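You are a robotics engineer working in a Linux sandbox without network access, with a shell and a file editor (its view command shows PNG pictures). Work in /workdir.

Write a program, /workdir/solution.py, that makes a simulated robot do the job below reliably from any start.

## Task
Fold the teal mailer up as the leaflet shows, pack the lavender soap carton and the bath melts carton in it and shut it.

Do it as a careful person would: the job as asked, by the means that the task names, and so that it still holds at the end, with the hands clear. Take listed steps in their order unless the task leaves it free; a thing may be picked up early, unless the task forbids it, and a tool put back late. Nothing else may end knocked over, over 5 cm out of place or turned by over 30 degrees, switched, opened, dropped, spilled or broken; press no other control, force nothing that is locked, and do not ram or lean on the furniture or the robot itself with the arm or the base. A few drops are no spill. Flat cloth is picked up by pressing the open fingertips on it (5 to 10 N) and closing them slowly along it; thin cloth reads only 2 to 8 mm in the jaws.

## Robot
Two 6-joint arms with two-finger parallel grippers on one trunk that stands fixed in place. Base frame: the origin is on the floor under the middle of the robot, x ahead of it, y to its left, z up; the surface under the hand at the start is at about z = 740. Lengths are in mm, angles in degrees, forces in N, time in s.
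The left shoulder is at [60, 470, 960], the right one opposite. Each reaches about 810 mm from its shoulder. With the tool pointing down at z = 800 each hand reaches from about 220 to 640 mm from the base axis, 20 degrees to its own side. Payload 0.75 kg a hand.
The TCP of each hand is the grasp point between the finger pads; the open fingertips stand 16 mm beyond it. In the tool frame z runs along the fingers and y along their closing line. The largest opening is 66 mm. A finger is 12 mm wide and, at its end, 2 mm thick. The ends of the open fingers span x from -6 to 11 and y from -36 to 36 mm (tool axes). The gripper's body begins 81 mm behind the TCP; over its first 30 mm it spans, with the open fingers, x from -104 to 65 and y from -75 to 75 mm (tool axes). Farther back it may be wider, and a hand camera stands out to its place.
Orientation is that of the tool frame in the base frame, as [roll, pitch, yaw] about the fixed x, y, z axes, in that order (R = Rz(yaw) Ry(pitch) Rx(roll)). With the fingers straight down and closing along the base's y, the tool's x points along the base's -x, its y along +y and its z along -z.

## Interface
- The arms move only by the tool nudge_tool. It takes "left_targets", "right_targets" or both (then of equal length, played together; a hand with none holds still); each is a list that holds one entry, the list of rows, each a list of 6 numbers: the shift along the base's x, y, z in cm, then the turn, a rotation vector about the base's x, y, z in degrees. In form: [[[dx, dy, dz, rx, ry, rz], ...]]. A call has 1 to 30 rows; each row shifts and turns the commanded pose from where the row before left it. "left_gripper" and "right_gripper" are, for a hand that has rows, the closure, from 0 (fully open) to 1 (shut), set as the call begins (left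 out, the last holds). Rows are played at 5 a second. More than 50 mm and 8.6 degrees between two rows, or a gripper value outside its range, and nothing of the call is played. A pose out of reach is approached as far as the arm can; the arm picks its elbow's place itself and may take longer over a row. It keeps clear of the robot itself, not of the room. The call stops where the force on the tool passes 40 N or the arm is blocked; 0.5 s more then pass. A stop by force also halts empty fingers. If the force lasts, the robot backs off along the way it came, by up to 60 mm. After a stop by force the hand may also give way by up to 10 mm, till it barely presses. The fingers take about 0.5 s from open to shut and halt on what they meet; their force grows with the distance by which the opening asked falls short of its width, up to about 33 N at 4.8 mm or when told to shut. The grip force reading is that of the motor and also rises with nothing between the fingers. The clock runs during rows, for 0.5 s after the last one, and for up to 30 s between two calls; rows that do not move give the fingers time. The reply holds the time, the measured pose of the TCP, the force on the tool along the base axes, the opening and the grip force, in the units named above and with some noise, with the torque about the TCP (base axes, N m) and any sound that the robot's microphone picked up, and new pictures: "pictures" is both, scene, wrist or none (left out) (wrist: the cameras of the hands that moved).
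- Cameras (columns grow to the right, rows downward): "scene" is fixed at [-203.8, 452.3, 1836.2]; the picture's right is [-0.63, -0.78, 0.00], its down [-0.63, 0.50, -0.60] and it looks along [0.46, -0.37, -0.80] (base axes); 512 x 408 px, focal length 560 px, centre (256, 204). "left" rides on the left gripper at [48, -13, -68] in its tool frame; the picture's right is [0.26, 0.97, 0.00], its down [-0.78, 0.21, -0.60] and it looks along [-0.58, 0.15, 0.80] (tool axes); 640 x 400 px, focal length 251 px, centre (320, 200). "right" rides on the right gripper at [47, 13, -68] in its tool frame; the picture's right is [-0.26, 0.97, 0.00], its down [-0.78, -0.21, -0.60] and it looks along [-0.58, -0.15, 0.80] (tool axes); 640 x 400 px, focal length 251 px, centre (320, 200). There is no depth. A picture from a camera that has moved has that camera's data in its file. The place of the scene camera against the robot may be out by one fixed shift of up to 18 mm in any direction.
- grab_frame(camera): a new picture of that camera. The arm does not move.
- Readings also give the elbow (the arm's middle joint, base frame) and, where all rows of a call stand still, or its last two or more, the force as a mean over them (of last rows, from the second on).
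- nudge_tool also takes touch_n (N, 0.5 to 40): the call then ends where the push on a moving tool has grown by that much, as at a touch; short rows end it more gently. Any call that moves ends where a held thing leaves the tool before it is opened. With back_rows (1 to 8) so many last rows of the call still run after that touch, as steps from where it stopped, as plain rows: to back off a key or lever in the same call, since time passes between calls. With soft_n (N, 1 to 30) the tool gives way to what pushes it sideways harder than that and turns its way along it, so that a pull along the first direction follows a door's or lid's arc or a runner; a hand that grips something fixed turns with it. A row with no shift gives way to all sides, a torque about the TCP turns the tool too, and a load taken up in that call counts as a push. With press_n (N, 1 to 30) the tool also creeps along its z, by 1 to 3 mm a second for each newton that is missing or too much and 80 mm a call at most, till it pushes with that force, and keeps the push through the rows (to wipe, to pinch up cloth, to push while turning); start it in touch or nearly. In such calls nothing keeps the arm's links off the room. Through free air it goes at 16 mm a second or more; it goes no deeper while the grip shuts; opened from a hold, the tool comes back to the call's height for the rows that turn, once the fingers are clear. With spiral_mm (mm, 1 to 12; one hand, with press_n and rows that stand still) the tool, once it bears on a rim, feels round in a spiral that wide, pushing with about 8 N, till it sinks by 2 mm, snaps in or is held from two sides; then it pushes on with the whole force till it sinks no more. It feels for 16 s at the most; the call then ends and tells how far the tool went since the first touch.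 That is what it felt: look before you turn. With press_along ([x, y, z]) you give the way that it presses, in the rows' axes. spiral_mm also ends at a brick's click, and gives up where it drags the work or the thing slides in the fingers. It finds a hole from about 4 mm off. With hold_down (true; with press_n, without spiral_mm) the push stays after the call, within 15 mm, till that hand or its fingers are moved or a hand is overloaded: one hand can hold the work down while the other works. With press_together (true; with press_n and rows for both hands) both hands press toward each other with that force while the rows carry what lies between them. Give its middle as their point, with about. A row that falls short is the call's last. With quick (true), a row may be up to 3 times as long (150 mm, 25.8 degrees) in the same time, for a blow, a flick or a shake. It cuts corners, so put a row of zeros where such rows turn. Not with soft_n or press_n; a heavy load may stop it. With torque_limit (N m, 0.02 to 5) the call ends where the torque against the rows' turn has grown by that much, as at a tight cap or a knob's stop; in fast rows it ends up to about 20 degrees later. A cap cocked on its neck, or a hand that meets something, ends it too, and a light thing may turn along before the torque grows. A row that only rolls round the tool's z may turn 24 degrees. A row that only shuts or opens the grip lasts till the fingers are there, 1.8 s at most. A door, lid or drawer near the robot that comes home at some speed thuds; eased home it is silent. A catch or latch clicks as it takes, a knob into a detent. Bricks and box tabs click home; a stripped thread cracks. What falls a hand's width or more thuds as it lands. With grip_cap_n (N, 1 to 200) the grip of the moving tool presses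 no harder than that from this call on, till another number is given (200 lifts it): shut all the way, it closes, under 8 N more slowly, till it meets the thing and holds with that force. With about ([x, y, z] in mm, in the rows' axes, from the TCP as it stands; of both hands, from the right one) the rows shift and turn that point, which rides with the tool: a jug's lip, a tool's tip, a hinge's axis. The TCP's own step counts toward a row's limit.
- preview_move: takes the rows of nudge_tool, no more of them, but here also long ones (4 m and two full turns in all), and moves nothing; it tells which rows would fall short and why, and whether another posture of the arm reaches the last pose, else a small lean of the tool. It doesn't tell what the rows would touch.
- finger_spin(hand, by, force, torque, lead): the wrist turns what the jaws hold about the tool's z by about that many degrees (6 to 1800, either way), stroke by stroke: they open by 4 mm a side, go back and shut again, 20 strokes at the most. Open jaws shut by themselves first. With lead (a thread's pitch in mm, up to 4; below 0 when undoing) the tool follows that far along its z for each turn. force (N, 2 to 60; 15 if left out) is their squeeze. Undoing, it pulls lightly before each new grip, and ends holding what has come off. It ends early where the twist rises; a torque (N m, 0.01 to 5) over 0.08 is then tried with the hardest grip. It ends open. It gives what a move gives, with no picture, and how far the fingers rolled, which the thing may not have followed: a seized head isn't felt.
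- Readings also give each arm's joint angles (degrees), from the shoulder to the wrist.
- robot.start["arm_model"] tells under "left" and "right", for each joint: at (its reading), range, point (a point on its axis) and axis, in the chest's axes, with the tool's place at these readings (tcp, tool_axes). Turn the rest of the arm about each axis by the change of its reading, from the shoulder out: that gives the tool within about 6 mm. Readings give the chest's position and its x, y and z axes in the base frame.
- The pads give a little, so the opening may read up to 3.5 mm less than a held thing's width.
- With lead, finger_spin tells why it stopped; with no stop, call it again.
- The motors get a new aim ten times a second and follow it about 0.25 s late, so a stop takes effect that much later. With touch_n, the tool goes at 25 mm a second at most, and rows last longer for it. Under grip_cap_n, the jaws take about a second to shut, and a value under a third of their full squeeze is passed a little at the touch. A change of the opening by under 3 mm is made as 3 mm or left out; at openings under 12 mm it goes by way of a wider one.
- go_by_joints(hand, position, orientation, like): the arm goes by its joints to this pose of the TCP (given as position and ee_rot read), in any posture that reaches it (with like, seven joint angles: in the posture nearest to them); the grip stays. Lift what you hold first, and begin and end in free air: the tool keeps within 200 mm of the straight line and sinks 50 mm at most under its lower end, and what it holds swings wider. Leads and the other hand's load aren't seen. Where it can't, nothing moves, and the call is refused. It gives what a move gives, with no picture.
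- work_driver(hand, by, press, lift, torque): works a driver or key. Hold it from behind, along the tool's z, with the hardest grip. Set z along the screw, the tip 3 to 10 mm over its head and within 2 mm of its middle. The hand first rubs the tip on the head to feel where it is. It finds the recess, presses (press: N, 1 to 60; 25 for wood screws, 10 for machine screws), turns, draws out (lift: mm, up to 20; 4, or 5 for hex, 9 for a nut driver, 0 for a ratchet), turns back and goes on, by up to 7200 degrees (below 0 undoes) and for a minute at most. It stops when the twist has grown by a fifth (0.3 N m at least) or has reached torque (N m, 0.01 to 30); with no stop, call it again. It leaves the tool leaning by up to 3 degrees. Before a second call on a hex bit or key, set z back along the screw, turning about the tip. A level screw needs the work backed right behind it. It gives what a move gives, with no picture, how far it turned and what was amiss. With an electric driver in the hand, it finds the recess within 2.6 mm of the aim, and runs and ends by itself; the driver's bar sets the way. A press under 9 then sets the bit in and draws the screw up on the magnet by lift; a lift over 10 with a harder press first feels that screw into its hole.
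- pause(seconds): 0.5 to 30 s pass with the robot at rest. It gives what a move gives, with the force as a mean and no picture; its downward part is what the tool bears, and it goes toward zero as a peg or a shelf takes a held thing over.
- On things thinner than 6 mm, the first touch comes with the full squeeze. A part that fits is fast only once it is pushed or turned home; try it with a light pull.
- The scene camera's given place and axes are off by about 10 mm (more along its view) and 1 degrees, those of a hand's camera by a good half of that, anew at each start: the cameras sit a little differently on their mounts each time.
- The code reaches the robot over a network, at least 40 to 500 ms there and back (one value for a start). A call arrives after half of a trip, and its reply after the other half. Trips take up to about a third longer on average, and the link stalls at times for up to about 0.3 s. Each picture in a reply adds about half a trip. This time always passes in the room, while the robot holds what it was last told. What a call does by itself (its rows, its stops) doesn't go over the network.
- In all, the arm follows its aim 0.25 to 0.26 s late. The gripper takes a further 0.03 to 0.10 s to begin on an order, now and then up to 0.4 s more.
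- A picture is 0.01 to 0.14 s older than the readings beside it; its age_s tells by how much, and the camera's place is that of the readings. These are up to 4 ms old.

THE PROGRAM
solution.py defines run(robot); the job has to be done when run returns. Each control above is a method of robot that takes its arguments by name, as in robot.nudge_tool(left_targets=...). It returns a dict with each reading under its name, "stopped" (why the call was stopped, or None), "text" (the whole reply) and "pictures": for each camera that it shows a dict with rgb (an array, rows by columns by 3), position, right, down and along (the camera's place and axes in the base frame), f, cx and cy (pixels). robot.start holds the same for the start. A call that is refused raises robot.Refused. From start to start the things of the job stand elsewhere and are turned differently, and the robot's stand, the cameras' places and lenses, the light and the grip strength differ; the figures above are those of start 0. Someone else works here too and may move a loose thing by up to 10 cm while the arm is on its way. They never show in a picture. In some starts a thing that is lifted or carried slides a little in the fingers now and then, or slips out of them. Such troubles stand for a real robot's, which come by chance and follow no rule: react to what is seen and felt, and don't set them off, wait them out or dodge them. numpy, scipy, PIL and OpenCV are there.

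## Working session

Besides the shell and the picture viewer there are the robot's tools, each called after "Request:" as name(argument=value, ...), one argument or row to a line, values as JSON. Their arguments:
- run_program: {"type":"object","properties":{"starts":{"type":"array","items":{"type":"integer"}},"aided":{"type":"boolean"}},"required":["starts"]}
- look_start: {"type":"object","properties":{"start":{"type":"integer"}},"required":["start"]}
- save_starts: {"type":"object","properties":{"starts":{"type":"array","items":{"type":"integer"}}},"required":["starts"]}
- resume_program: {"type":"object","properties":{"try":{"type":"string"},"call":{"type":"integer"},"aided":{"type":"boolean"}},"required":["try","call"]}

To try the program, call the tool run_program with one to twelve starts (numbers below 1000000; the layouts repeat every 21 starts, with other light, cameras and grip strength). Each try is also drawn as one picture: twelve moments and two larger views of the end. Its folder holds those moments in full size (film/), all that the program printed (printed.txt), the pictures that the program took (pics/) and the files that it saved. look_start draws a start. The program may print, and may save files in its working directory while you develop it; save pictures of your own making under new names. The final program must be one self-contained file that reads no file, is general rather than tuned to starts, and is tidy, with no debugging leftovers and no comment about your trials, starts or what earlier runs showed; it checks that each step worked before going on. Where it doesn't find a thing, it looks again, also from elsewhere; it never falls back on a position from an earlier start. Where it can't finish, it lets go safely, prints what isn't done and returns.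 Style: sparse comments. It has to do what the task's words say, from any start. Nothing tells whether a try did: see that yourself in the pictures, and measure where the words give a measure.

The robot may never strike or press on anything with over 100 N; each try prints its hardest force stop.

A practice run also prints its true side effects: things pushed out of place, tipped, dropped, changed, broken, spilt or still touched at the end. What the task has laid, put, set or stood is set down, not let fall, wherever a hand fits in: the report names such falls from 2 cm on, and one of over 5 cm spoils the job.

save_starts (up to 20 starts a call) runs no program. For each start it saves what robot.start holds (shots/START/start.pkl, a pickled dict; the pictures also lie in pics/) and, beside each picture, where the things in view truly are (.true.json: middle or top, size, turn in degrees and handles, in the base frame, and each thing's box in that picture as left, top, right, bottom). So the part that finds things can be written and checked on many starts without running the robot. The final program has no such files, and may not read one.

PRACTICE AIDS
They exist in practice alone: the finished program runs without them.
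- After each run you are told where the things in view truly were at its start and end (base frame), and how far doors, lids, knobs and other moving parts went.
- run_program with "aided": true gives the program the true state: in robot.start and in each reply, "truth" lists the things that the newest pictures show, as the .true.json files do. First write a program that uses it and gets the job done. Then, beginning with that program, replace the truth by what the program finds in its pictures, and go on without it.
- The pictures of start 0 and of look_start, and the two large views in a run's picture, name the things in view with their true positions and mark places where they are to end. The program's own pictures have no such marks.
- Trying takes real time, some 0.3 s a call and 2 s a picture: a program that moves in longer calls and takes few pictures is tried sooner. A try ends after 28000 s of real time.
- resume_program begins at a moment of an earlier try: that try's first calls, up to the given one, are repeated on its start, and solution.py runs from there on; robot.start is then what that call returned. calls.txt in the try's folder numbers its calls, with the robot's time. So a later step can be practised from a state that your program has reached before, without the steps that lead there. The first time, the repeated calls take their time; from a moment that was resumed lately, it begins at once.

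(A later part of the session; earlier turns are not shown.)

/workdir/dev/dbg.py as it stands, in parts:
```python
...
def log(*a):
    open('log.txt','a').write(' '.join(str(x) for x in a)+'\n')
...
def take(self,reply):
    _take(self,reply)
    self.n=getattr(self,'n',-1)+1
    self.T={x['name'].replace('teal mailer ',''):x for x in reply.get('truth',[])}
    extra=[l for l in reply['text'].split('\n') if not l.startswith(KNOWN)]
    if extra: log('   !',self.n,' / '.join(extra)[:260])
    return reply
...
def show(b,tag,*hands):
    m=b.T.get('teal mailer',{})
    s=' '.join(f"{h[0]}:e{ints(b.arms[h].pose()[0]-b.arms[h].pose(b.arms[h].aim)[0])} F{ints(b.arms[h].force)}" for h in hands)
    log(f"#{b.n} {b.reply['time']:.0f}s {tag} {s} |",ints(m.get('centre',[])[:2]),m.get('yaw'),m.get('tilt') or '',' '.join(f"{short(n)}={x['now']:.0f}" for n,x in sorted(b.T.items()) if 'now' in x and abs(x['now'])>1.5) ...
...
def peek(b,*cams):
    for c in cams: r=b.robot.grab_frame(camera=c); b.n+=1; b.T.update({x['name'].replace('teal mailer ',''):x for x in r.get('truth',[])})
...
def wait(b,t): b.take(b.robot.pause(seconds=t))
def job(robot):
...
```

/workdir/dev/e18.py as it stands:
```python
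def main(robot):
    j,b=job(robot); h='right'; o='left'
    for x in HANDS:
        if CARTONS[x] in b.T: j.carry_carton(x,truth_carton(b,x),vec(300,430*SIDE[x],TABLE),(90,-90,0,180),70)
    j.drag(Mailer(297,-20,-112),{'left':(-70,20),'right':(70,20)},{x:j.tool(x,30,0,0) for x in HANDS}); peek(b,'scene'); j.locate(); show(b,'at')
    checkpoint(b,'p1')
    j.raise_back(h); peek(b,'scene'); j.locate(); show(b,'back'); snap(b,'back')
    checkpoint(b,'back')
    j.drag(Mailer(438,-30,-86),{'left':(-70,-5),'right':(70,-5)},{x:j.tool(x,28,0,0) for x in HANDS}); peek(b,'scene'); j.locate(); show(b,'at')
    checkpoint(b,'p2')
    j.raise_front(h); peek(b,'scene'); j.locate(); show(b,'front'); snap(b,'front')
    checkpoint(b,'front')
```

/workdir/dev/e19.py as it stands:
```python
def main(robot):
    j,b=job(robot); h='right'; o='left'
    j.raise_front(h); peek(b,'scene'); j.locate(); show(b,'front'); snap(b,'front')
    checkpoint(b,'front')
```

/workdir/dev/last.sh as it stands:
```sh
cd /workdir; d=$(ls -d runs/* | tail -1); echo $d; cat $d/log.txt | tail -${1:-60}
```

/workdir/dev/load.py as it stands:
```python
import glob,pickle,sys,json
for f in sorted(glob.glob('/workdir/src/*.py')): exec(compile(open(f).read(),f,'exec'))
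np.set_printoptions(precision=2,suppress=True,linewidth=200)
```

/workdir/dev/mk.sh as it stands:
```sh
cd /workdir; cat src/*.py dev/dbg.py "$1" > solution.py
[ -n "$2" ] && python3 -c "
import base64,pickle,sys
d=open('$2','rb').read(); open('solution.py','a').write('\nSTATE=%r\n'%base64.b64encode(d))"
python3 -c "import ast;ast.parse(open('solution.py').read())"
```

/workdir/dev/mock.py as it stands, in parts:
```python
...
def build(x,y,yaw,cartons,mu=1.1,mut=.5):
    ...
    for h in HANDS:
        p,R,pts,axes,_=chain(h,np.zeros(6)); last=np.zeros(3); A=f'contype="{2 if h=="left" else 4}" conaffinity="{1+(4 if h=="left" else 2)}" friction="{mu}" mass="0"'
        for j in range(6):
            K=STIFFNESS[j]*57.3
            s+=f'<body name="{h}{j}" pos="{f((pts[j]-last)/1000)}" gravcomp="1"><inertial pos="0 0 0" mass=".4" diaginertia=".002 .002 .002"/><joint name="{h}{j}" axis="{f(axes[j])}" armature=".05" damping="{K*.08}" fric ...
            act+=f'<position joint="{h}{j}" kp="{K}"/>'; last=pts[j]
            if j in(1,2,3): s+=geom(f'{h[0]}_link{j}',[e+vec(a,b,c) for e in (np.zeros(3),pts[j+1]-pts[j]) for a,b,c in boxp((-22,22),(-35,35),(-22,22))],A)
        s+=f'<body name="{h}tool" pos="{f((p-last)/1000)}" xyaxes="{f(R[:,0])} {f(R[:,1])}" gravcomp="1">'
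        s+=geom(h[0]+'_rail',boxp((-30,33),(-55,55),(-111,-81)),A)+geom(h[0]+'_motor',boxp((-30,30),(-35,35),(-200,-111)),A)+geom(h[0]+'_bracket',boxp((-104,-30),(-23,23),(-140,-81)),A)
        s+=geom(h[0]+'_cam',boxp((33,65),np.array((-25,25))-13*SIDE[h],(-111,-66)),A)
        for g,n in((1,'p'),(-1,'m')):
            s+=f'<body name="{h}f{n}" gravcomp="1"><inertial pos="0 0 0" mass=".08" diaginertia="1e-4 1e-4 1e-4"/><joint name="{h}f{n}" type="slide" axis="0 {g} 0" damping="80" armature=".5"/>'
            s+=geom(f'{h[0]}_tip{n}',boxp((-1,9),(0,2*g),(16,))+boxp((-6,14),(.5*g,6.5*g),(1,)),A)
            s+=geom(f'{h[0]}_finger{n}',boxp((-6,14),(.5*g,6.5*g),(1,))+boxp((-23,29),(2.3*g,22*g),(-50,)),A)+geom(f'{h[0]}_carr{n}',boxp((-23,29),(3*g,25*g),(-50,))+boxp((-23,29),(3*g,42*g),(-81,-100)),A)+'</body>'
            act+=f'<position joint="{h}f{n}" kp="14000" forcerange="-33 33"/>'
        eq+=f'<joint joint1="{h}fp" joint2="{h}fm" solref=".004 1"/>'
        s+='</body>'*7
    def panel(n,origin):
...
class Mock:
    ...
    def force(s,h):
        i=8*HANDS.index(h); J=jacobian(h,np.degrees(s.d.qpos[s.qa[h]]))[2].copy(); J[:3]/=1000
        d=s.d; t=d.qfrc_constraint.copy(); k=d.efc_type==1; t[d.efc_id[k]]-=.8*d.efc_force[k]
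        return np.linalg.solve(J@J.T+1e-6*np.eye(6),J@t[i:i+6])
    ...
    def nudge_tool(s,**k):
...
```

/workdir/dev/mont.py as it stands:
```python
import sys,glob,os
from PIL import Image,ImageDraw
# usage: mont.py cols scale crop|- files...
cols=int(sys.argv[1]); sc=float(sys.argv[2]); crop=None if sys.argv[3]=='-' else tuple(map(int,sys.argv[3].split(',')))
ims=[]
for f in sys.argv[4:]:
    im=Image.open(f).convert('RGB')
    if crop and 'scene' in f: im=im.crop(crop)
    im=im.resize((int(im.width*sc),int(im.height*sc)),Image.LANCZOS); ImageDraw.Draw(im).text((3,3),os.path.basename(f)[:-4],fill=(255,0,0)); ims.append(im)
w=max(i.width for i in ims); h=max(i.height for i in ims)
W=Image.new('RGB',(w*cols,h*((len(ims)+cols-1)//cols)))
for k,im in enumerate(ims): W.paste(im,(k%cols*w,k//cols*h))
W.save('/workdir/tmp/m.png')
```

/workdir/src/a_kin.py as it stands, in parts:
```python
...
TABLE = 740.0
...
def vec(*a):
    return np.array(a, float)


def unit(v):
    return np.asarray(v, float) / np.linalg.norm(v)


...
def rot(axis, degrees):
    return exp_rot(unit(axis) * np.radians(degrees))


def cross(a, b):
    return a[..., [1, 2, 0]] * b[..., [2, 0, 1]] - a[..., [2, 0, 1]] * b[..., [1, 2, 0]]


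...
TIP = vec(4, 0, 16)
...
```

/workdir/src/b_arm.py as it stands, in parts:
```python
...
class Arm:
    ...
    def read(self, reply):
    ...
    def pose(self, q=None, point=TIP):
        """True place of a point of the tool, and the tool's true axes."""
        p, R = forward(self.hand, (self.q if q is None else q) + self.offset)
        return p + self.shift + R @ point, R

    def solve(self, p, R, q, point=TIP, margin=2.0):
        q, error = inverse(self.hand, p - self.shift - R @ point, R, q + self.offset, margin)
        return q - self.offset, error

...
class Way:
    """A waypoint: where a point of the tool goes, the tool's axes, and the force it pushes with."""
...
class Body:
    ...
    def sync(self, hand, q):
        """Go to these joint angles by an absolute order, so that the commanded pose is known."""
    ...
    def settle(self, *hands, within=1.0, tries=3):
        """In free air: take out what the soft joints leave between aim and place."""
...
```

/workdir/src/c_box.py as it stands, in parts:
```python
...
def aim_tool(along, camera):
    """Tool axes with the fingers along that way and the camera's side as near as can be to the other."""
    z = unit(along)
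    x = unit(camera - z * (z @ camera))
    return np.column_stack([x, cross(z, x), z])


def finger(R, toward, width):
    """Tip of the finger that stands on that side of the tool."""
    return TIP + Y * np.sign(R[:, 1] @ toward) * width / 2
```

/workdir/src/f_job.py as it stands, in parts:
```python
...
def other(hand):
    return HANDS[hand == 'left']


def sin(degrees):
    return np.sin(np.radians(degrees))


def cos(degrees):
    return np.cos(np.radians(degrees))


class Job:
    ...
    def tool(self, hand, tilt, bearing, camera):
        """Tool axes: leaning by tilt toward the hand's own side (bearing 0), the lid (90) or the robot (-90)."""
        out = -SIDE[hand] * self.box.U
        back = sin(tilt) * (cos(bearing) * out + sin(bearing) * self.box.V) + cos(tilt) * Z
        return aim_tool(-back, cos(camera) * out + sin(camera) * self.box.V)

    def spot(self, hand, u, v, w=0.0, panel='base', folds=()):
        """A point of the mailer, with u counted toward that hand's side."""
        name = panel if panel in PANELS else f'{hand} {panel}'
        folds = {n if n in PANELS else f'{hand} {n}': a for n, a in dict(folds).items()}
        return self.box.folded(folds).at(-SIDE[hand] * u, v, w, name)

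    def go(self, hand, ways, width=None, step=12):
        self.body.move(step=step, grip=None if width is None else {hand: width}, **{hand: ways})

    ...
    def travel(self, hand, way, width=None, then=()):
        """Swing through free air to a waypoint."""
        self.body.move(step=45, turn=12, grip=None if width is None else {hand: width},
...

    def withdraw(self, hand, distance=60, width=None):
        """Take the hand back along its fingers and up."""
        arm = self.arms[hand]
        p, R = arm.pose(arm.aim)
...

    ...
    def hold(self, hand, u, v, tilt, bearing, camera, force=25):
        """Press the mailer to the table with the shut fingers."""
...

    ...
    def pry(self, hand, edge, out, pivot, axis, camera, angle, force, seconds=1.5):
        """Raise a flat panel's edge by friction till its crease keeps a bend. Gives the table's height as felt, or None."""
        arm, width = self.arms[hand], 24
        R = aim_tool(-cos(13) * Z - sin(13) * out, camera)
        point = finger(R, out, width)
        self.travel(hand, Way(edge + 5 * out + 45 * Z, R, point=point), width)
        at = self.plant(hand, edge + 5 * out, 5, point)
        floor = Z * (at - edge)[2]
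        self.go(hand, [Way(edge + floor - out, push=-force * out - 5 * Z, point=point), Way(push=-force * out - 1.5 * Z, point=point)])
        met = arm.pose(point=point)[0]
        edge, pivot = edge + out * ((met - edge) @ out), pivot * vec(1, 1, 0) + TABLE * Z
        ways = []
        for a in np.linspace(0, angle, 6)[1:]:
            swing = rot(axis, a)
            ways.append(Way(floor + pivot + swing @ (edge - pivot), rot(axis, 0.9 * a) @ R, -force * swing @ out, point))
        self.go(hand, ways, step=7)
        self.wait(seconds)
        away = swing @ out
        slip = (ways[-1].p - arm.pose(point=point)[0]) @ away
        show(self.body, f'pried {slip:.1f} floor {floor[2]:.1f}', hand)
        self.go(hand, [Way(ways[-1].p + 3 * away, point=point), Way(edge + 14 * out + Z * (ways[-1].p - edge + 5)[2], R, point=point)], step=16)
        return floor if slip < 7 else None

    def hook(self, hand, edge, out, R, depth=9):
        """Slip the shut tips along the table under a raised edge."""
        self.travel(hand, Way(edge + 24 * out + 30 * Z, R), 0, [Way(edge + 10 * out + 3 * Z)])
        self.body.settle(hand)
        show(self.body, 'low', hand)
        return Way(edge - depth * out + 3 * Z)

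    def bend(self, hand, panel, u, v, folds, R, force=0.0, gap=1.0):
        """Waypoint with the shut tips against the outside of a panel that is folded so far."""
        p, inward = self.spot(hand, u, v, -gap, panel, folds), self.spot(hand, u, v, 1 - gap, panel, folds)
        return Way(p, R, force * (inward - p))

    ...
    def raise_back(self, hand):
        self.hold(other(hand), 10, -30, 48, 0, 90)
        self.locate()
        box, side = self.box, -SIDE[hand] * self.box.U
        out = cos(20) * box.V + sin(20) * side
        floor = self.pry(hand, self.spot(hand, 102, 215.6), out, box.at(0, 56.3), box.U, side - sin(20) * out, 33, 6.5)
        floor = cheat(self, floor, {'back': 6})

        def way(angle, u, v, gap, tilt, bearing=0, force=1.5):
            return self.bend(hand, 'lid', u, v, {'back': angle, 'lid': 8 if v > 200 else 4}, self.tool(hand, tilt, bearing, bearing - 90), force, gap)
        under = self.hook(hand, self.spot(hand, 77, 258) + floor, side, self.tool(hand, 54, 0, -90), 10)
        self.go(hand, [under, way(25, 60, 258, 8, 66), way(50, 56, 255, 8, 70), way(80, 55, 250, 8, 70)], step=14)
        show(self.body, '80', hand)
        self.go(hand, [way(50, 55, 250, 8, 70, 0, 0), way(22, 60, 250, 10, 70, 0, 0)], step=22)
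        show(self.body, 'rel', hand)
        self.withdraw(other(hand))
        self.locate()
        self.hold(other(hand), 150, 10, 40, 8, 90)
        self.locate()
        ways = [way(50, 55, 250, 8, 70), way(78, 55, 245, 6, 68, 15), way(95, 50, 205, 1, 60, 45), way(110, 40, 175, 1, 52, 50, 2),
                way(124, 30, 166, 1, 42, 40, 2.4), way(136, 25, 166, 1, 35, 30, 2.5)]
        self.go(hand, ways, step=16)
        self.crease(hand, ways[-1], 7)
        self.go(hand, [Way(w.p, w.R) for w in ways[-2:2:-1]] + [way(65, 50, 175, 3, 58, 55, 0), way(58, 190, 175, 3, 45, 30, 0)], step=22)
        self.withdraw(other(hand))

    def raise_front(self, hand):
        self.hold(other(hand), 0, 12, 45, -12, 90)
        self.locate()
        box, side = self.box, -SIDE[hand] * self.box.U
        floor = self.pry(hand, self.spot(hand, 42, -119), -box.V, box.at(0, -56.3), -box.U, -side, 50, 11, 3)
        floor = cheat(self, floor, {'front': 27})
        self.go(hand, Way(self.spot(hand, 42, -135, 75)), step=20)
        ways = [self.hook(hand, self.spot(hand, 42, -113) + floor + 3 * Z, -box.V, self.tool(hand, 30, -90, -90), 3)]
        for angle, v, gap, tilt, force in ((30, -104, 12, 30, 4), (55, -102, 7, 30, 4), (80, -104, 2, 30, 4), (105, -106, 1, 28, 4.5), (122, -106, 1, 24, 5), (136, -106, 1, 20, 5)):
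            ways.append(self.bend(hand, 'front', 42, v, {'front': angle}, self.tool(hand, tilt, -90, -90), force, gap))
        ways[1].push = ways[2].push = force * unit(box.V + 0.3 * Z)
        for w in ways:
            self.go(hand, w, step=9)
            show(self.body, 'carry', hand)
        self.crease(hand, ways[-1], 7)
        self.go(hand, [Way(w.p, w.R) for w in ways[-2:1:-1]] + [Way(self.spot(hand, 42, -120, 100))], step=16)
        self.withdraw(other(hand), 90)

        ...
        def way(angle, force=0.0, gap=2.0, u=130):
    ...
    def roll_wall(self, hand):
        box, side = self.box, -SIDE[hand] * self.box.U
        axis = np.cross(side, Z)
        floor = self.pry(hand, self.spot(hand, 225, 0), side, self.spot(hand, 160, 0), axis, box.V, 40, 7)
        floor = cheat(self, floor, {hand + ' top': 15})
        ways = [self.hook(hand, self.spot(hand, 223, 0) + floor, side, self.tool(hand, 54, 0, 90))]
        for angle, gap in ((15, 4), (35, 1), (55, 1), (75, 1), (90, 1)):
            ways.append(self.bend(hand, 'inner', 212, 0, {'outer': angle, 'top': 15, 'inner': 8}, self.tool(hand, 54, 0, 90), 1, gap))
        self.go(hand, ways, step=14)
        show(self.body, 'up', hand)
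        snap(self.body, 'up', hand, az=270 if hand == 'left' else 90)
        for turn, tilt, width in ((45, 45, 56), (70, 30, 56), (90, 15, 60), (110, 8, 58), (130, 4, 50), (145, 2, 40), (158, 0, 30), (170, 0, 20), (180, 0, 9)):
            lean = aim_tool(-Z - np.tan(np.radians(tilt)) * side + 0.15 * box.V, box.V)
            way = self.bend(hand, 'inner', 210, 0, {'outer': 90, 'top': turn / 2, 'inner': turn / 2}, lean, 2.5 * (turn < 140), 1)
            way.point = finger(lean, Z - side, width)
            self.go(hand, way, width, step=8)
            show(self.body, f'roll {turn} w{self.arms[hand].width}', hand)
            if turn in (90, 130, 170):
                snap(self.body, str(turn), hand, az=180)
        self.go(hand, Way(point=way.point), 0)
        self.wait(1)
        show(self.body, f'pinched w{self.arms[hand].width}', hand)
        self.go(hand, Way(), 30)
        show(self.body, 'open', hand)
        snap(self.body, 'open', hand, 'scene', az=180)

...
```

```bash
cd /workdir && python3 - <<'E'
s=open('src/f_job.py').read()
s=s.replace("self.hold(other(hand), 0, 12, 45, -12, 90)","self.hold(other(hand), 42, 16, 28, -5, 0)")
s=s.replace("""        self.go(hand, Way(self.spot(hand, 42, -135, 75)), step=20)
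""","""        self.go(hand, Way(self.spot(hand, 85, -125, 75), self.tool(hand, 0, 0, 180)), step=20)
        self.travel(hand, Way(self.spot(hand, 85, -125, 75), self.tool(hand, 0, 0, -90)), 0)
""")
s=s.replace("-side, 50, 11, 3)","-side, 50, 9.5, 3)")
s=s.replace("self.travel(hand, Way(edge + 24 * out + 30 * Z, R), 0,","self.travel(hand, Way(edge + 16 * out + 30 * Z, R), 0,")
open('src/f_job.py','w').write(s)
E
sh dev/mk.sh dev/e19.py && python3 dev/mock.py "x=434,y=-31,yaw=-91,stiff=1.2,folds={'back':76}"; sh dev/mk.sh dev/e18.py
```

```text
#13 31s pried -3.0 floor 0.4 r:e-5,3,0 F-17,-8,7 | 446,-24 -88.6  BW=74 FW=10 r_tipm~table:30 r_tipm~front:10 l_bracket~r_cam:23
#17 41s low r:e0,0,0 F-1,-3,2 | 446,-24 -88.5  BW=74 FW=9 l_bracket~r_cam:13
#18 42s carry r:e0,0,0 F-2,-3,1 | 446,-24 -88.4  BW=74 FW=9 
#19 43s carry r:e-3,0,0 F-8,-3,-1 | 446,-24 -88.4  BW=74 FW=16 r_tipp~front:4 r_tipm~front:4
#20 44s carry r:e-5,0,2 F-13,-7,4 | 447,-24 -88.0  BW=74 FW=39 r_tipp~front:8 r_tipm~front:7
#21 46s carry r:e-1,3,4 F-5,0,-3 | 447,-24 -87.8  BW=74 FW=67 r_tipp~front:10 r_tipm~front:8
#22 47s carry r:e-4,4,1 F-7,0,1 | 448,-24 -87.5  BW=74 FW=86 r_tipp~front:8 r_tipm~front:4
#23 48s carry r:e-3,5,3 F-8,1,3 | 448,-24 -87.3  BW=74 FW=102 r_tipp~front:4 r_tipm~front:4
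#24 49s carry r:e-3,6,4 F-5,-5,10 | 448,-24 -87.1  BW=74 FW=116 r_tipp~front:5 r_tipm~front:5
#27 57s crease 8.8 short -5.9 r:e6,-4,-2 F-7,3,1 | 456,-28 -81.4  BW=74 FW=116 r_tipp~front:5 r_tipm~front:5
#30 64s front  | 452,-28 -80.5  BW=74 FW=70 r_tipp~front:4 r_tipm~front:4 r_fingerp~front:2
CHECKPOINT front 30 63.8
  {'left': array([ 40.,  37.,  80.,  28.,  46., -68.]), 'right': array([ 70.,  26., 100., -38.,  50.,  94.])} real 9s
```

```bash
cd /workdir && python3 - <<'E'
s=open('src/f_job.py').read()
s=s.replace("self.hold(other(hand), 42, 16, 28, -5, 0)","self.hold(other(hand), 42, 20, 28, -5, 0)")
s=s.replace("-side, 50, 9.5, 3)","-side, 40, 9.5, 3)").replace("rot(axis, 0.9 * a) @ R","rot(axis, 0.85 * a) @ R").replace("{'front': 27}","{'front': 18}")
s=s.replace("hand, 42, -1","hand, 46, -1").replace("'front', 42, v","'front', 46, v").replace("self.spot(hand, 46, -113) + floor + 3 * Z","self.spot(hand, 46, -116) + floor")
s=s.replace("(80, -104, 2, 30, 4), (105, -106, 1, 28, 4.5), (122, -106, 1, 24, 5), (136, -106, 1, 20, 5)","(80, -102, 5, 30, 4.5), (105, -102, 4, 28, 5), (122, -102, 3, 24, 5.5), (136, -102, 3, 20, 6)")
open('src/f_job.py','w').write(s)
E
sh dev/mk.sh dev/e19.py && python3 dev/mock.py "x=434,y=-31,yaw=-91,stiff=1.,folds={'back':76}"; sh dev/mk.sh dev/e18.py
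```

```text
#13 31s pried 9.2 floor 0.4 r:e6,-6,-7 F-7,-1,-1 | 440,-32 -87.9  BW=74 FW=13 r_tipm~table:17 r_tipm~front:10 l_bracket~r_cam:5
#17 42s low r:e0,0,0 F-1,-3,2 | 440,-31 -87.8  BW=74 FW=18 l_bracket~r_cam:7
#18 42s carry r:e0,0,0 F-1,-3,2 | 440,-31 -87.8  BW=74 FW=18 
#19 44s carry r:e0,0,3 F-9,-4,1 | 440,-31 -87.8  BW=74 FW=31 r_tipp~front:10
#20 45s carry r:e5,1,3 F-3,1,-4 | 440,-31 -87.6  BW=74 FW=57 r_tipp~front:11
#21 46s carry r:e1,0,0 F-3,1,-5 | 440,-31 -87.5  BW=74 FW=73 r_tipp~front:5
#22 47s carry r:e-1,2,0 F-6,-5,6 | 441,-31 -87.4  BW=74 FW=93 r_tipp~front:5 r_tipm~front:4
#23 48s carry r:e0,3,2 F-5,-5,8 | 441,-31 -87.3  BW=74 FW=110 r_tipp~front:4 r_tipm~front:4
#24 49s carry r:e0,3,2 F-4,-4,8 | 441,-32 -87.2  BW=74 FW=124 r_tipp~front:4 r_tipm~front:4
#26 57s crease 6.8 short -5.2 r:e6,-4,-2 F-7,2,1 | 445,-33 -84.2  BW=74 FW=126 r_tipp~front:4 r_tipm~front:4
#29 63s front  | 444,-32 -83.7  BW=74 FW=74 r_tipp~front:4 r_tipm~front:4 r_fingerp~front:1
CHECKPOINT front 29 63.3
  {'left': array([ 40.,  38.,  79.,  28.,  47., -68.]), 'right': array([ 69.,  25., 101., -38.,  50.,  95.])} real 9s
```

Request:
run_program(
  starts=[15],
  aided=true,
)

```text
start 15: the program ran to its end; ended at 126 s after 65 calls; force stops 1, the hardest at 40 N; side effects: gift box is still touched; picture: runs/026_start15/film.png
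truly, at the start (base frame, mm): teal mailer middle [348.0, 19.0, 741.0], turned -96.0 degrees; lavender soap carton middle [535.0, 204.0, 749.0], turned 55.0 degrees; teal mailer inside top [352.0, 19.0, 743.0], turned -96.0 degrees; bath melts carton middle [442.0, -269.0, 749.0], turned -25.0 degrees; teal mailer right inner wall middle [327.0, -174.0, 741.0], turned to 0.0 degrees (shut 90.0, open 0.0); teal mailer right wall top middle [330.0, -140.0, 741.0], turned to 0.0 degrees (shut 90.0, open 0.0); teal mailer right outer wall middle [334.0, -105.0, 741.0], turned to -0.0 degrees (shut 90.0, open 0.0); teal mailer right front ear middle [249.0, -86.0, 741.0], turned to -0.0 degrees (shut 90.0, open 0.0); teal mailer right back ear middle [422.0, -105.0, 741.0], turned to 0.0 degrees (shut 90.0, open 0.0); teal mailer front wall middle [261.0, 29.0, 741.0], turned to 0.0 degrees (shut 90.0, open 0.0); teal mailer right lid wing middle [510.0, -105.0, 741.0], turned to 0.0 degrees (shut 90.0, open 0.0); teal mailer back wall middle [436.0, 9.0, 741.0], turned to -0.0 degrees (shut 90.0, open 0.0); teal mailer lid middle [521.0, 0.0, 741.0], turned to -0.0 degrees (shut 90.0, open 0.0); teal mailer left front ear middle [275.0, 143.0, 741.0], turned to -0.0 degrees (shut 90.0, open 0.0); teal mailer left outer wall middle [362.0, 143.0, 741.0], turned to -0.0 degrees (shut 90.0, open 0.0)
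truly, at the end (base frame, mm): teal mailer middle [304.0, -19.0, 742.0], turned -108.0 degrees; lavender soap carton middle [304.0, 429.0, 749.0], turned 90.0 degrees; teal mailer front wall middle [221.0, 8.0, 742.0], turned to 0.0 degrees (shut 90.0, open 0.0); teal mailer tuck flap middle [548.0, -99.0, 757.0], turned to -0.0 degrees (shut 90.0, open 0.0); teal mailer right lid wing middle [437.0, -174.0, 752.0], turned to 0.7 degrees (shut 90.0, open 0.0); teal mailer left outer wall middle [343.0, 99.0, 742.0], turned to 0.0 degrees (shut 90.0, open 0.0); teal mailer left front ear middle [258.0, 117.0, 742.0], turned to 0.0 degrees (shut 90.0, open 0.0); teal mailer back wall middle [388.0, -47.0, 745.0], turned to 5.6 degrees (shut 90.0, open 0.0); teal mailer lid middle [470.0, -73.0, 752.0], turned to -1.5 degrees (shut 90.0, open 0.0); teal mailer left wall top middle [354.0, 133.0, 742.0], turned to -0.0 degrees (shut 90.0, open 0.0); teal mailer right front ear middle [186.0, -102.0, 742.0], turned to 0.0 degrees (shut 90.0, open 0.0); teal mailer left back ear middle [422.0, 63.0, 744.0], turned to 0.0 degrees (shut 90.0, open 0.0); teal mailer left inner wall middle [364.0, 165.0, 742.0], turned to -0.0 degrees (shut 90.0, open 0.0); teal mailer right inner wall middle [244.0, -204.0, 742.0], turned to -0.0 degrees (shut 90.0, open 0.0); teal mailer left lid wing middle [503.0, 27.0, 752.0], turned to -0.0 degrees (shut 90.0, open 0.0); mailer leaflet middle [774.0, 36.0, 873.0], turned -91.0 degrees
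truly, parts that move: teal mailer right inner wall turns from 90 (shut) to 0 (open) degrees: 0 at the start, 0 to 0 on the way, -0 at the end; teal mailer right wall top turns from 90 (shut) to 0 (open) degrees: 0 at the start, 0 to 0 on the way, 0 at the end; teal mailer right outer wall turns from 90 (shut) to 0 (open) degrees: -0 at the start, -0 to -0 on the way, 0 at the end; teal mailer right front ear turns from 90 (shut) to 0 (open) degrees: -0 at the start, -0 to -0 on the way, 0 at the end; teal mailer right back ear turns from 90 (shut) to 0 (open) degrees: 0 at the start, 0 to 0 on the way, 0 at the end; teal mailer front wall turns from 90 (shut) to 0 (open) degrees: 0 at the start, 0 to 0 on the way, 0 at the end; teal mailer right lid wing turns from 90 (shut) to 0 (open) degrees: 0 at the start, 0 to 5.3 on the way, 0.7 at the end; teal mailer back wall turns from 90 (shut) to 0 (open) degrees: -0 at the start, -0 to 22.4 on the way, 5.6 at the end
```

```bash
cd /workdir && sh dev/last.sh
```

```text
runs/026_start15
#7 15s gripped 51.8 l:e-1,1,-3 F-1,1,3 | 348,19 -96.0   
#21 44s gripped 45.3 r:e-1,0,-2 F-1,-1,2 | 348,19 -96.0   
#40 78s dragged l:e-3,-2,0 F0,6,8 r:e1,-2,0 F4,0,8 | 304,-19 -108.0   
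#43 81s at  | 304,-20 -108.0   
CHECKPOINT p1 43 80.8
#59 116s pried 0.4 floor 1.5 r:e0,-2,-3 F8,-1,1 | 304,-19 -108.0  BW=22 L=14 RLW=5 
#64 125s low r:e4,-2,6 F-5,-4,25 | 304,-19 -108.0  BW=5 L=-2 
   ! 65 stops so far: 1, the hardest at 40 N / stopped in row 4 (right hand): the force on the tool passed its limit at 40 N (the readings are from after the stop); the commanded pose is now the measured one
EXC Failed('stopped in row 4 (right hand): the force on the tool passed its limit at 40 N (the readings are from after the stop); the commanded pose is now the measured one') main:720 raise_back:506 go:387 move:633 move:261
```

```bash
cd /workdir && cat > dev/e20.py <<'E'
def main(robot):
    j,b=job(robot); h='right'; a=j.arms[h]; out=unit(vec(.25,-1,0)); perp=np.cross(Z,out)
    for name,cam,tests in (('y',-perp,((0,62),(0,82),(24,62),(24,82),(44,70),(66,70),(66,82))),('cam',-Z,((0,60),(0,82)))):
        for w,t in tests:
            R=aim_tool(-cos(t)*Z-sin(t)*out,cam); z=85*sin(t)-82*cos(t)+6
            p=vec(440,-270,TABLE)
            j.travel(h,Way(p+(z+8)*Z,R),w); j.wait(.5); f0=a.force[2]
            r=robot.nudge_tool(right_targets=[[[0,0,-.2,0,0,0]]*30],touch_n=9); b.take(r)
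            pp,RR=a.pose(); log(name,w,a.width,f't={np.degrees(np.arccos(-RR[2,2])):.1f} tipz={pp[2]-TABLE:.1f} F={a.force[2]-f0:.0f} yz={RR[2,1]:.2f}',r['stopped'] and r['stopped'][:30])
            b.sync(h,a.solve(pp+30*Z,R,a.q)[0])
    j.travel(h,Way(vec(380,-60,900),aim_tool(vec(0,.5,-1),-X)),0)
    j.travel('left',Way(vec(380,110,930),aim_tool(vec(0,-1,-.25),Z)),0); peek(b,'left')
    j.go(h,Way(),66); peek(b,'left')
E
sed -i 's/        if extra: log/        if extra and "touch" not in reply["text"]: log/; s/    if extra: log/    if extra and "grown" not in reply["text"]: log/' dev/dbg.py; sh dev/mk.sh dev/e20.py runs/026_start15/p1.ck
```

```text
(no output)
```

Request:
resume_program(
  try="runs/026_start15",
  call=43,
  aided=true,
)

```text
start 15: the program ran to its end; ended at 168 s after 42 calls; force stops 0; side effects: none; picture: runs/027_start15/film.png
truly, at the start (base frame, mm): teal mailer middle [348.0, 19.0, 741.0], turned -96.0 degrees; lavender soap carton middle [535.0, 204.0, 749.0], turned 55.0 degrees; teal mailer inside top [352.0, 19.0, 743.0], turned -96.0 degrees; bath melts carton middle [442.0, -269.0, 749.0], turned -25.0 degrees; teal mailer right inner wall middle [327.0, -174.0, 741.0], turned to 0.0 degrees (shut 90.0, open 0.0); teal mailer right wall top middle [330.0, -140.0, 741.0], turned to 0.0 degrees (shut 90.0, open 0.0); teal mailer right outer wall middle [334.0, -105.0, 741.0], turned to -0.0 degrees (shut 90.0, open 0.0); teal mailer right front ear middle [249.0, -86.0, 741.0], turned to -0.0 degrees (shut 90.0, open 0.0); teal mailer right back ear middle [422.0, -105.0, 741.0], turned to 0.0 degrees (shut 90.0, open 0.0); teal mailer front wall middle [261.0, 29.0, 741.0], turned to 0.0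 degrees (shut 90.0, open 0.0); teal mailer right lid wing middle [510.0, -105.0, 741.0], turned to 0.0 degrees (shut 90.0, open 0.0); teal mailer back wall middle [436.0, 9.0, 741.0], turned to -0.0 degrees (shut 90.0, open 0.0); teal mailer lid middle [521.0, 0.0, 741.0], turned to -0.0 degrees (shut 90.0, open 0.0); teal mailer left front ear middle [275.0, 143.0, 741.0], turned to -0.0 degrees (shut 90.0, open 0.0); teal mailer left outer wall middle [362.0, 143.0, 741.0], turned to -0.0 degrees (shut 90.0, open 0.0)
truly, at the end (base frame, mm): teal mailer middle [304.0, -20.0, 742.0], turned -108.0 degrees; lavender soap carton middle [304.0, 429.0, 749.0], turned 90.0 degrees; teal mailer inside top [307.0, -21.0, 743.0], turned -108.0 degrees; bath melts carton middle [299.0, -430.0, 749.0], turned -90.0 degrees; teal mailer back wall middle [387.0, -47.0, 741.0], turned to -0.0 degrees (shut 90.0, open 0.0); teal mailer left wall top middle [354.0, 132.0, 742.0], turned to -0.0 degrees (shut 90.0, open 0.0); teal mailer left inner wall middle [365.0, 165.0, 742.0], turned to -0.0 degrees (shut 90.0, open 0.0); teal mailer left outer wall middle [343.0, 99.0, 742.0], turned to 0.0 degrees (shut 90.0, open 0.0); teal mailer lid middle [469.0, -74.0, 742.0], turned to 0.0 degrees (shut 90.0, open 0.0); teal mailer left back ear middle [422.0, 62.0, 742.0], turned to 0.0 degrees (shut 90.0, open 0.0); teal mailer right back ear middle [350.0, -156.0, 742.0], turned to 0.0 degrees (shut 90.0, open 0.0); teal mailer right lid wing middle [436.0, -174.0, 742.0], turned to 0.0 degrees (shut 90.0, open 0.0); teal mailer left front ear middle [257.0, 117.0, 742.0], turned to 0.0 degrees (shut 90.0, open 0.0); teal mailer right outer wall middle [264.0, -138.0, 742.0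], turned to 0.0 degrees (shut 90.0, open 0.0); teal mailer left lid wing middle [503.0, 25.0, 742.0], turned to 0.0 degrees (shut 90.0, open 0.0); teal mailer tuck flap middle [548.0, -100.0, 742.0], turned to 0.0 degrees (shut 90.0, open 0.0)
truly, parts that move: teal mailer right inner wall turns from 90 (shut) to 0 (open) degrees: 0 at the start, 0 to 0 on the way, -0 at the end; teal mailer right wall top turns from 90 (shut) to 0 (open) degrees: 0 at the start, 0 to 0 on the way, 0 at the end; teal mailer right outer wall turns from 90 (shut) to 0 (open) degrees: -0 at the start, -0 to -0 on the way, 0 at the end; teal mailer right front ear turns from 90 (shut) to 0 (open) degrees: -0 at the start, -0 to -0 on the way, 0 at the end; teal mailer right back ear turns from 90 (shut) to 0 (open) degrees: 0 at the start, 0 to 0 on the way, 0 at the end; teal mailer front wall turns from 90 (shut) to 0 (open) degrees: 0 at the start, 0 to 0 on the way, 0 at the end; teal mailer right lid wing turns from 90 (shut) to 0 (open) degrees: 0 at the start, 0 to 0 on the way, 0 at the end; teal mailer back wall turns from 90 (shut) to 0 (open) degrees: -0 at the start, -0 to -0 on the way, -0 at the end
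```

```bash
cd /workdir && sh dev/last.sh | cut -c1-150
```

```text
runs/027_start15
   ! 0 taken
   ! 47 stopped in row 17 (right hand): the force on the tool changed by as much as was asked; the commanded pose now lies on the row's line, as far a
y 0 0.0 t=62.2 tipz=26.1 F=1 yz=0.88 stopped in row 17 (right hand)
   ! 51 stopped in row 16 (right hand): the force on the tool changed by as much as was asked; the commanded pose now lies on the row's line, as far a
y 0 0.0 t=82.3 tipz=64.1 F=1 yz=0.99 stopped in row 16 (right hand)
   ! 55 stopped in row 19 (right hand): the force on the tool changed by as much as was asked; the commanded pose now lies on the row's line, as far a
y 24 23.9 t=61.7 tipz=24.9 F=4 yz=0.88 stopped in row 19 (right hand)
   ! 59 stopped in row 15 (right hand): the force on the tool changed by as much as was asked; the commanded pose now lies on the row's line, as far a
y 24 23.9 t=82.2 tipz=63.8 F=0 yz=0.99 stopped in row 15 (right hand)
   ! 63 stopped in row 18 (right hand): the force on the tool changed by as much as was asked; the commanded pose now lies on the row's line, as far a
y 44 43.9 t=69.7 tipz=40.9 F=5 yz=0.94 stopped in row 18 (right hand)
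   ! 67 stopped in row 16 (right hand): the force on the tool changed by as much as was asked; the commanded pose now lies on the row's line, as far a
y 66 66.0 t=69.8 tipz=41.2 F=1 yz=0.94 stopped in row 16 (right hand)
   ! 71 stopped in row 15 (right hand): the force on the tool changed by as much as was asked; the commanded pose now lies on the row's line, as far a
y 66 66.0 t=82.4 tipz=64.1 F=2 yz=0.99 stopped in row 15 (right hand)
   ! 75 stopped in row 26 (right hand): the force on the tool changed by as much as was asked; the commanded pose now lies on the row's line, as far a
cam 0 0.0 t=60.0 tipz=6.3 F=3 yz=-0.01 stopped in row 26 (right hand)
   ! 79 stopped in row 24 (right hand): the force on the tool changed by as much as was asked; the commanded pose now lies on the row's line, as far a
cam 0 0.0 t=82.2 tipz=47.9 F=0 yz=0.00 stopped in row 24 (right hand)
```

```bash
cd /workdir && python3 dev/mont.py 2 1.3 - $(ls runs/027_start15/pics/*left.png | tail -2)
```

```text
(no output)
```

View /workdir/tmp/m.png

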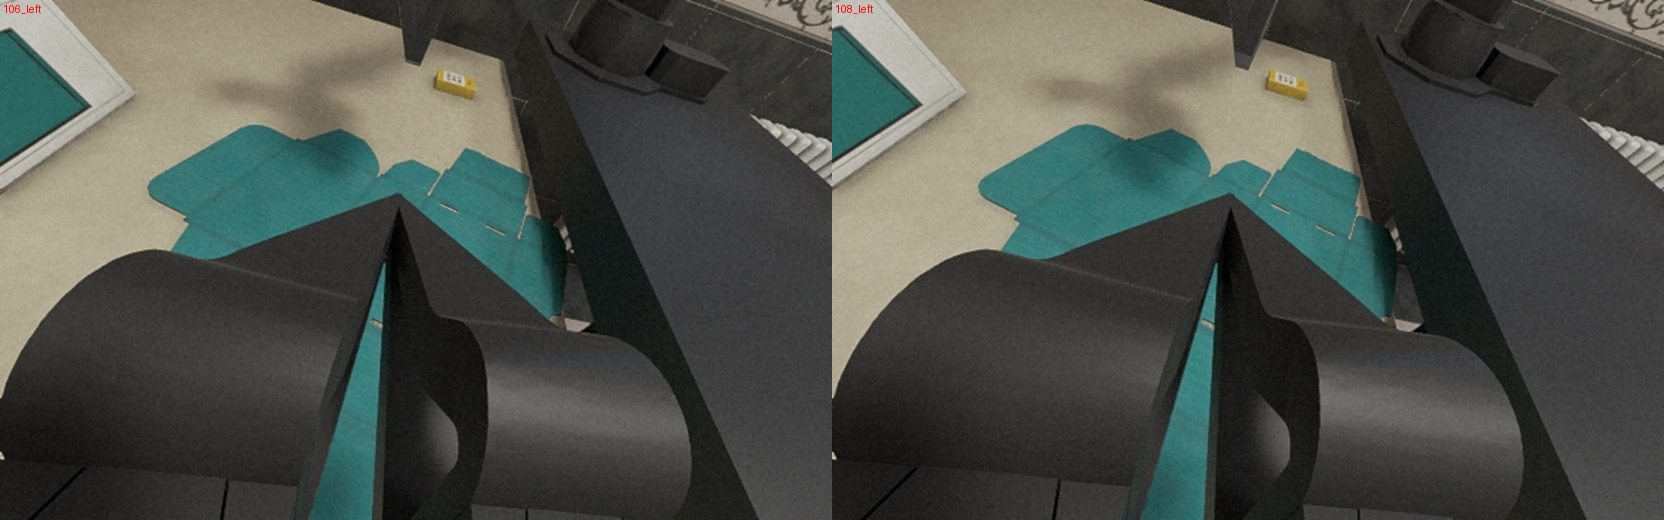

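```bash
cd /workdir && sed -i 's/boxp((-30,33),(-55,55),(-111,-81))/boxp((-30,33),(-75,75),(-111,-75))/; s/(-111,-66)),A)/(-111,-76)),A)/' dev/mock.py && python3 - <<'E'
s=open('src/f_job.py').read()
def cut(s,a,b,new):
    i=s.index(a); k=s.index(b,i+5); return s[:i]+new+s[k:]
s=s.replace("self.hold(other(hand), 10, -30, 48, 0, 90)","self.hold(other(hand), 10, -30, 42, 0, 90)").replace("150, 10, 40, 8, 90","150, 10, 43, 8, 90")
s=s.replace("self.hold(other(hand), 42, 20, 28, -5, 0)","self.hold(other(hand), 10, 15, 29, -6, 90)").replace("hand, 46, -1","hand, 62, -1").replace("'front', 46, v","'front', 62, v")
s=s.replace("self.tool(hand, 54, 0, 90)","self.tool(hand, 46, 0, 90)")
s=cut(s,"    def hook(","    def bend",'''    def hook(self, hand, edge, out, R, depth, width=0, point=TIP):
        """Bring a fingertip down before a raised edge; gives the waypoint under that edge."""
        self.travel(hand, Way(edge + 16 * out + 30 * Z, R, point=point), width, [Way(edge + 10 * out + 3.5 * Z, point=point)])
        self.body.settle(hand)
        show(self.body, 'low', hand)
        return Way(edge - depth * out + 3.5 * Z, point=point)

''')
s=cut(s,"        under = self.hook(hand, self.spot(hand, 77","        self.withdraw(other(hand))",'''        R = self.tool(hand, 59, 0, -90)
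        point = finger(R, -Z, 66)
        ways = [self.hook(hand, self.spot(hand, 77, 255) + floor, side, R, 15, 66, point)]
        for angle in (20, 40, 60, 80, 50, 25):
            ways.append(Way(self.spot(hand, 58, 250, -3, 'lid', {'back': angle, 'lid': 7}), rot(box.U, 0.8 * angle) @ self.tool(hand, 68, 0, -90), point=point))
        self.go(hand, ways[:5], step=16)
        show(self.body, '80', hand)
        self.go(hand, ways[5:] + [Way(ways[-1].p + 45 * side + 15 * Z, point=point)], step=22)
        self.go(hand, [way(22, 110, 250, 10, 70, 0, 0), way(22, 60, 250, 10, 70, 0, 0)], 0, step=22)
        show(self.body, 'rel', hand)
''')
s=s.replace("self.tool(hand, 46, 0, 90))]","self.tool(hand, 46, 0, 90), 8)]")
open('src/f_job.py','w').write(s)
E
sed -i "s/'left':(-70,-5),'right':(70,-5)/'left':(-70,-15),'right':(70,-15)/" dev/e18.py; sh dev/mk.sh dev/e18.py && python3 dev/mock.py "stiff=1.2"
```

```text
#12 21s dragged l:e-1,1,0 F0,9,10 r:e4,-2,0 F8,3,11 | 302,-19 -106.3   
#15 24s at  | 302,-20 -106.4   
CHECKPOINT p1 15 24.1
#27 55s pried 19.4 floor 0.4 r:e-15,15,-3 F2,2,0 | 302,-20 -106.4  BW=5 L=-2 r_tipm~table:30 r_tipm~right wing:7
#29 62s low r:e0,0,0 F-3,-1,2 | 302,-20 -106.4  BW=5 
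EXC Failed('the right arm cannot reach [ 374. -101.  930.] (8, [  52.   11.  137.  173.   48. -151.])') main:725 raise_back:510 go:387 move:638 move:234 plan:227
  {'left': array([ 53.,  41., 103.,  78.,  33., 149.]), 'right': array([ 18.,  47.,  96.,  96.,  46., -46.])} real 16s
```

```bash
cd /workdir && python3 - <<'E'
s=open('src/f_job.py').read()
s=s.replace("""            ways.append(Way(self.spot(hand, 58, 250, -3, 'lid', {'back': angle, 'lid': 7}), rot(box.U, 0.8 * angle) @ self.tool(hand, 68, 0, -90), point=point))""","""            R = aim_tool(self.tool(hand, 68, angle / 6, 0)[:, 2], rot(box.U, 0.75 * angle) @ -box.V)
            ways.append(Way(self.spot(hand, 58, 250, -3, 'lid', {'back': angle, 'lid': 7}), R, point=point))""")
open('src/f_job.py','w').write(s)
E
sh dev/mk.sh dev/e18.py && python3 dev/mock.py "stiff=1.2"
```

```text
#12 21s dragged l:e-1,1,0 F0,9,10 r:e4,-2,0 F8,3,11 | 302,-19 -106.3   
#15 24s at  | 302,-20 -106.4   
CHECKPOINT p1 15 24.1
#27 55s pried 19.4 floor 0.4 r:e-15,15,-3 F2,2,0 | 302,-20 -106.4  BW=5 L=-2 r_tipm~table:30 r_tipm~right wing:7
#29 62s low r:e0,0,0 F-3,-1,2 | 302,-20 -106.4  BW=5 
#30 67s 80 r:e3,-2,-2 F4,1,-2 | 302,-20 -106.5  BW=78 L=8 r_fingerm~tuck:2 r_tipm~tuck:2 l_bracket~deck:3
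#32 72s rel r:e0,0,0 F-3,-1,2 | 302,-20 -106.4  BW=34 l_bracket~deck:5 r_tipm~tuck:2 r_fingerm~tuck:2
#40 97s crease 2.5 short -1.6 r:e-2,-1,-1 F3,1,1 | 301,-19 -107.0  BW=136 L=7 l_bracket~deck:13 r_fingerp~tuck:2 r_tipp~tuck:1 r_tipm~tuck:1 r_tipp~lid:3 r_tipm~lid:3
#43 104s back  | 300,-18 -106.8  BW=79 r_tipp~lid:2 r_tipm~lid:2
CHECKPOINT back 43 104.3
   ! 50 force
EXC Failed('force') main:728 drag:433 plant:406 go:387 move:639 move:261
 r_rail~deck:58 l_tipp~base:3 l_tipm~base:3 {'left': array([ 50.,  37., 102.,  46.,  33., -94.]), 'right': array([ 58.,  22., 122.,  48.,  12., -62.])} real 29s
```

```bash
cd /workdir && python3 - <<'E'
import pickle,cv2,numpy as np,json,glob
out=[]
for s in range(21):
    c=pickle.load(open(f'shots/{s}/start.pkl','rb'))['pictures']['scene']
    X,Y=np.meshgrid(np.arange(850,100,-2.5),np.arange(600,-600,-2.5),indexing='ij')
    d=(np.stack([X,Y,X*0+740],-1)-c['position'])@np.array([c['right'],c['down'],c['along']]).T
    u=(d[...,:2]/d[...,2:]*c['f']+[c['cx']-.5,c['cy']-.5]).astype('f4')
    im=cv2.remap(np.asarray(c['rgb']),u[...,0],u[...,1],cv2.INTER_LINEAR)[:160,80:400].copy()
    for x in(600,650,700): cv2.line(im,(0,int((850-x)/2.5)),(320,int((850-x)/2.5)),(255,0,0),1)
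    cv2.putText(im,str(s),(3,155),0,.5,(255,255,0)); out.append(im)
out+=[out[0]*0]*4
cv2.imwrite('tmp/m.png',np.vstack([np.hstack(out[i:i+5]) for i in range(0,25,5)])[...,::-1])
E
```

```text
(no output)
```

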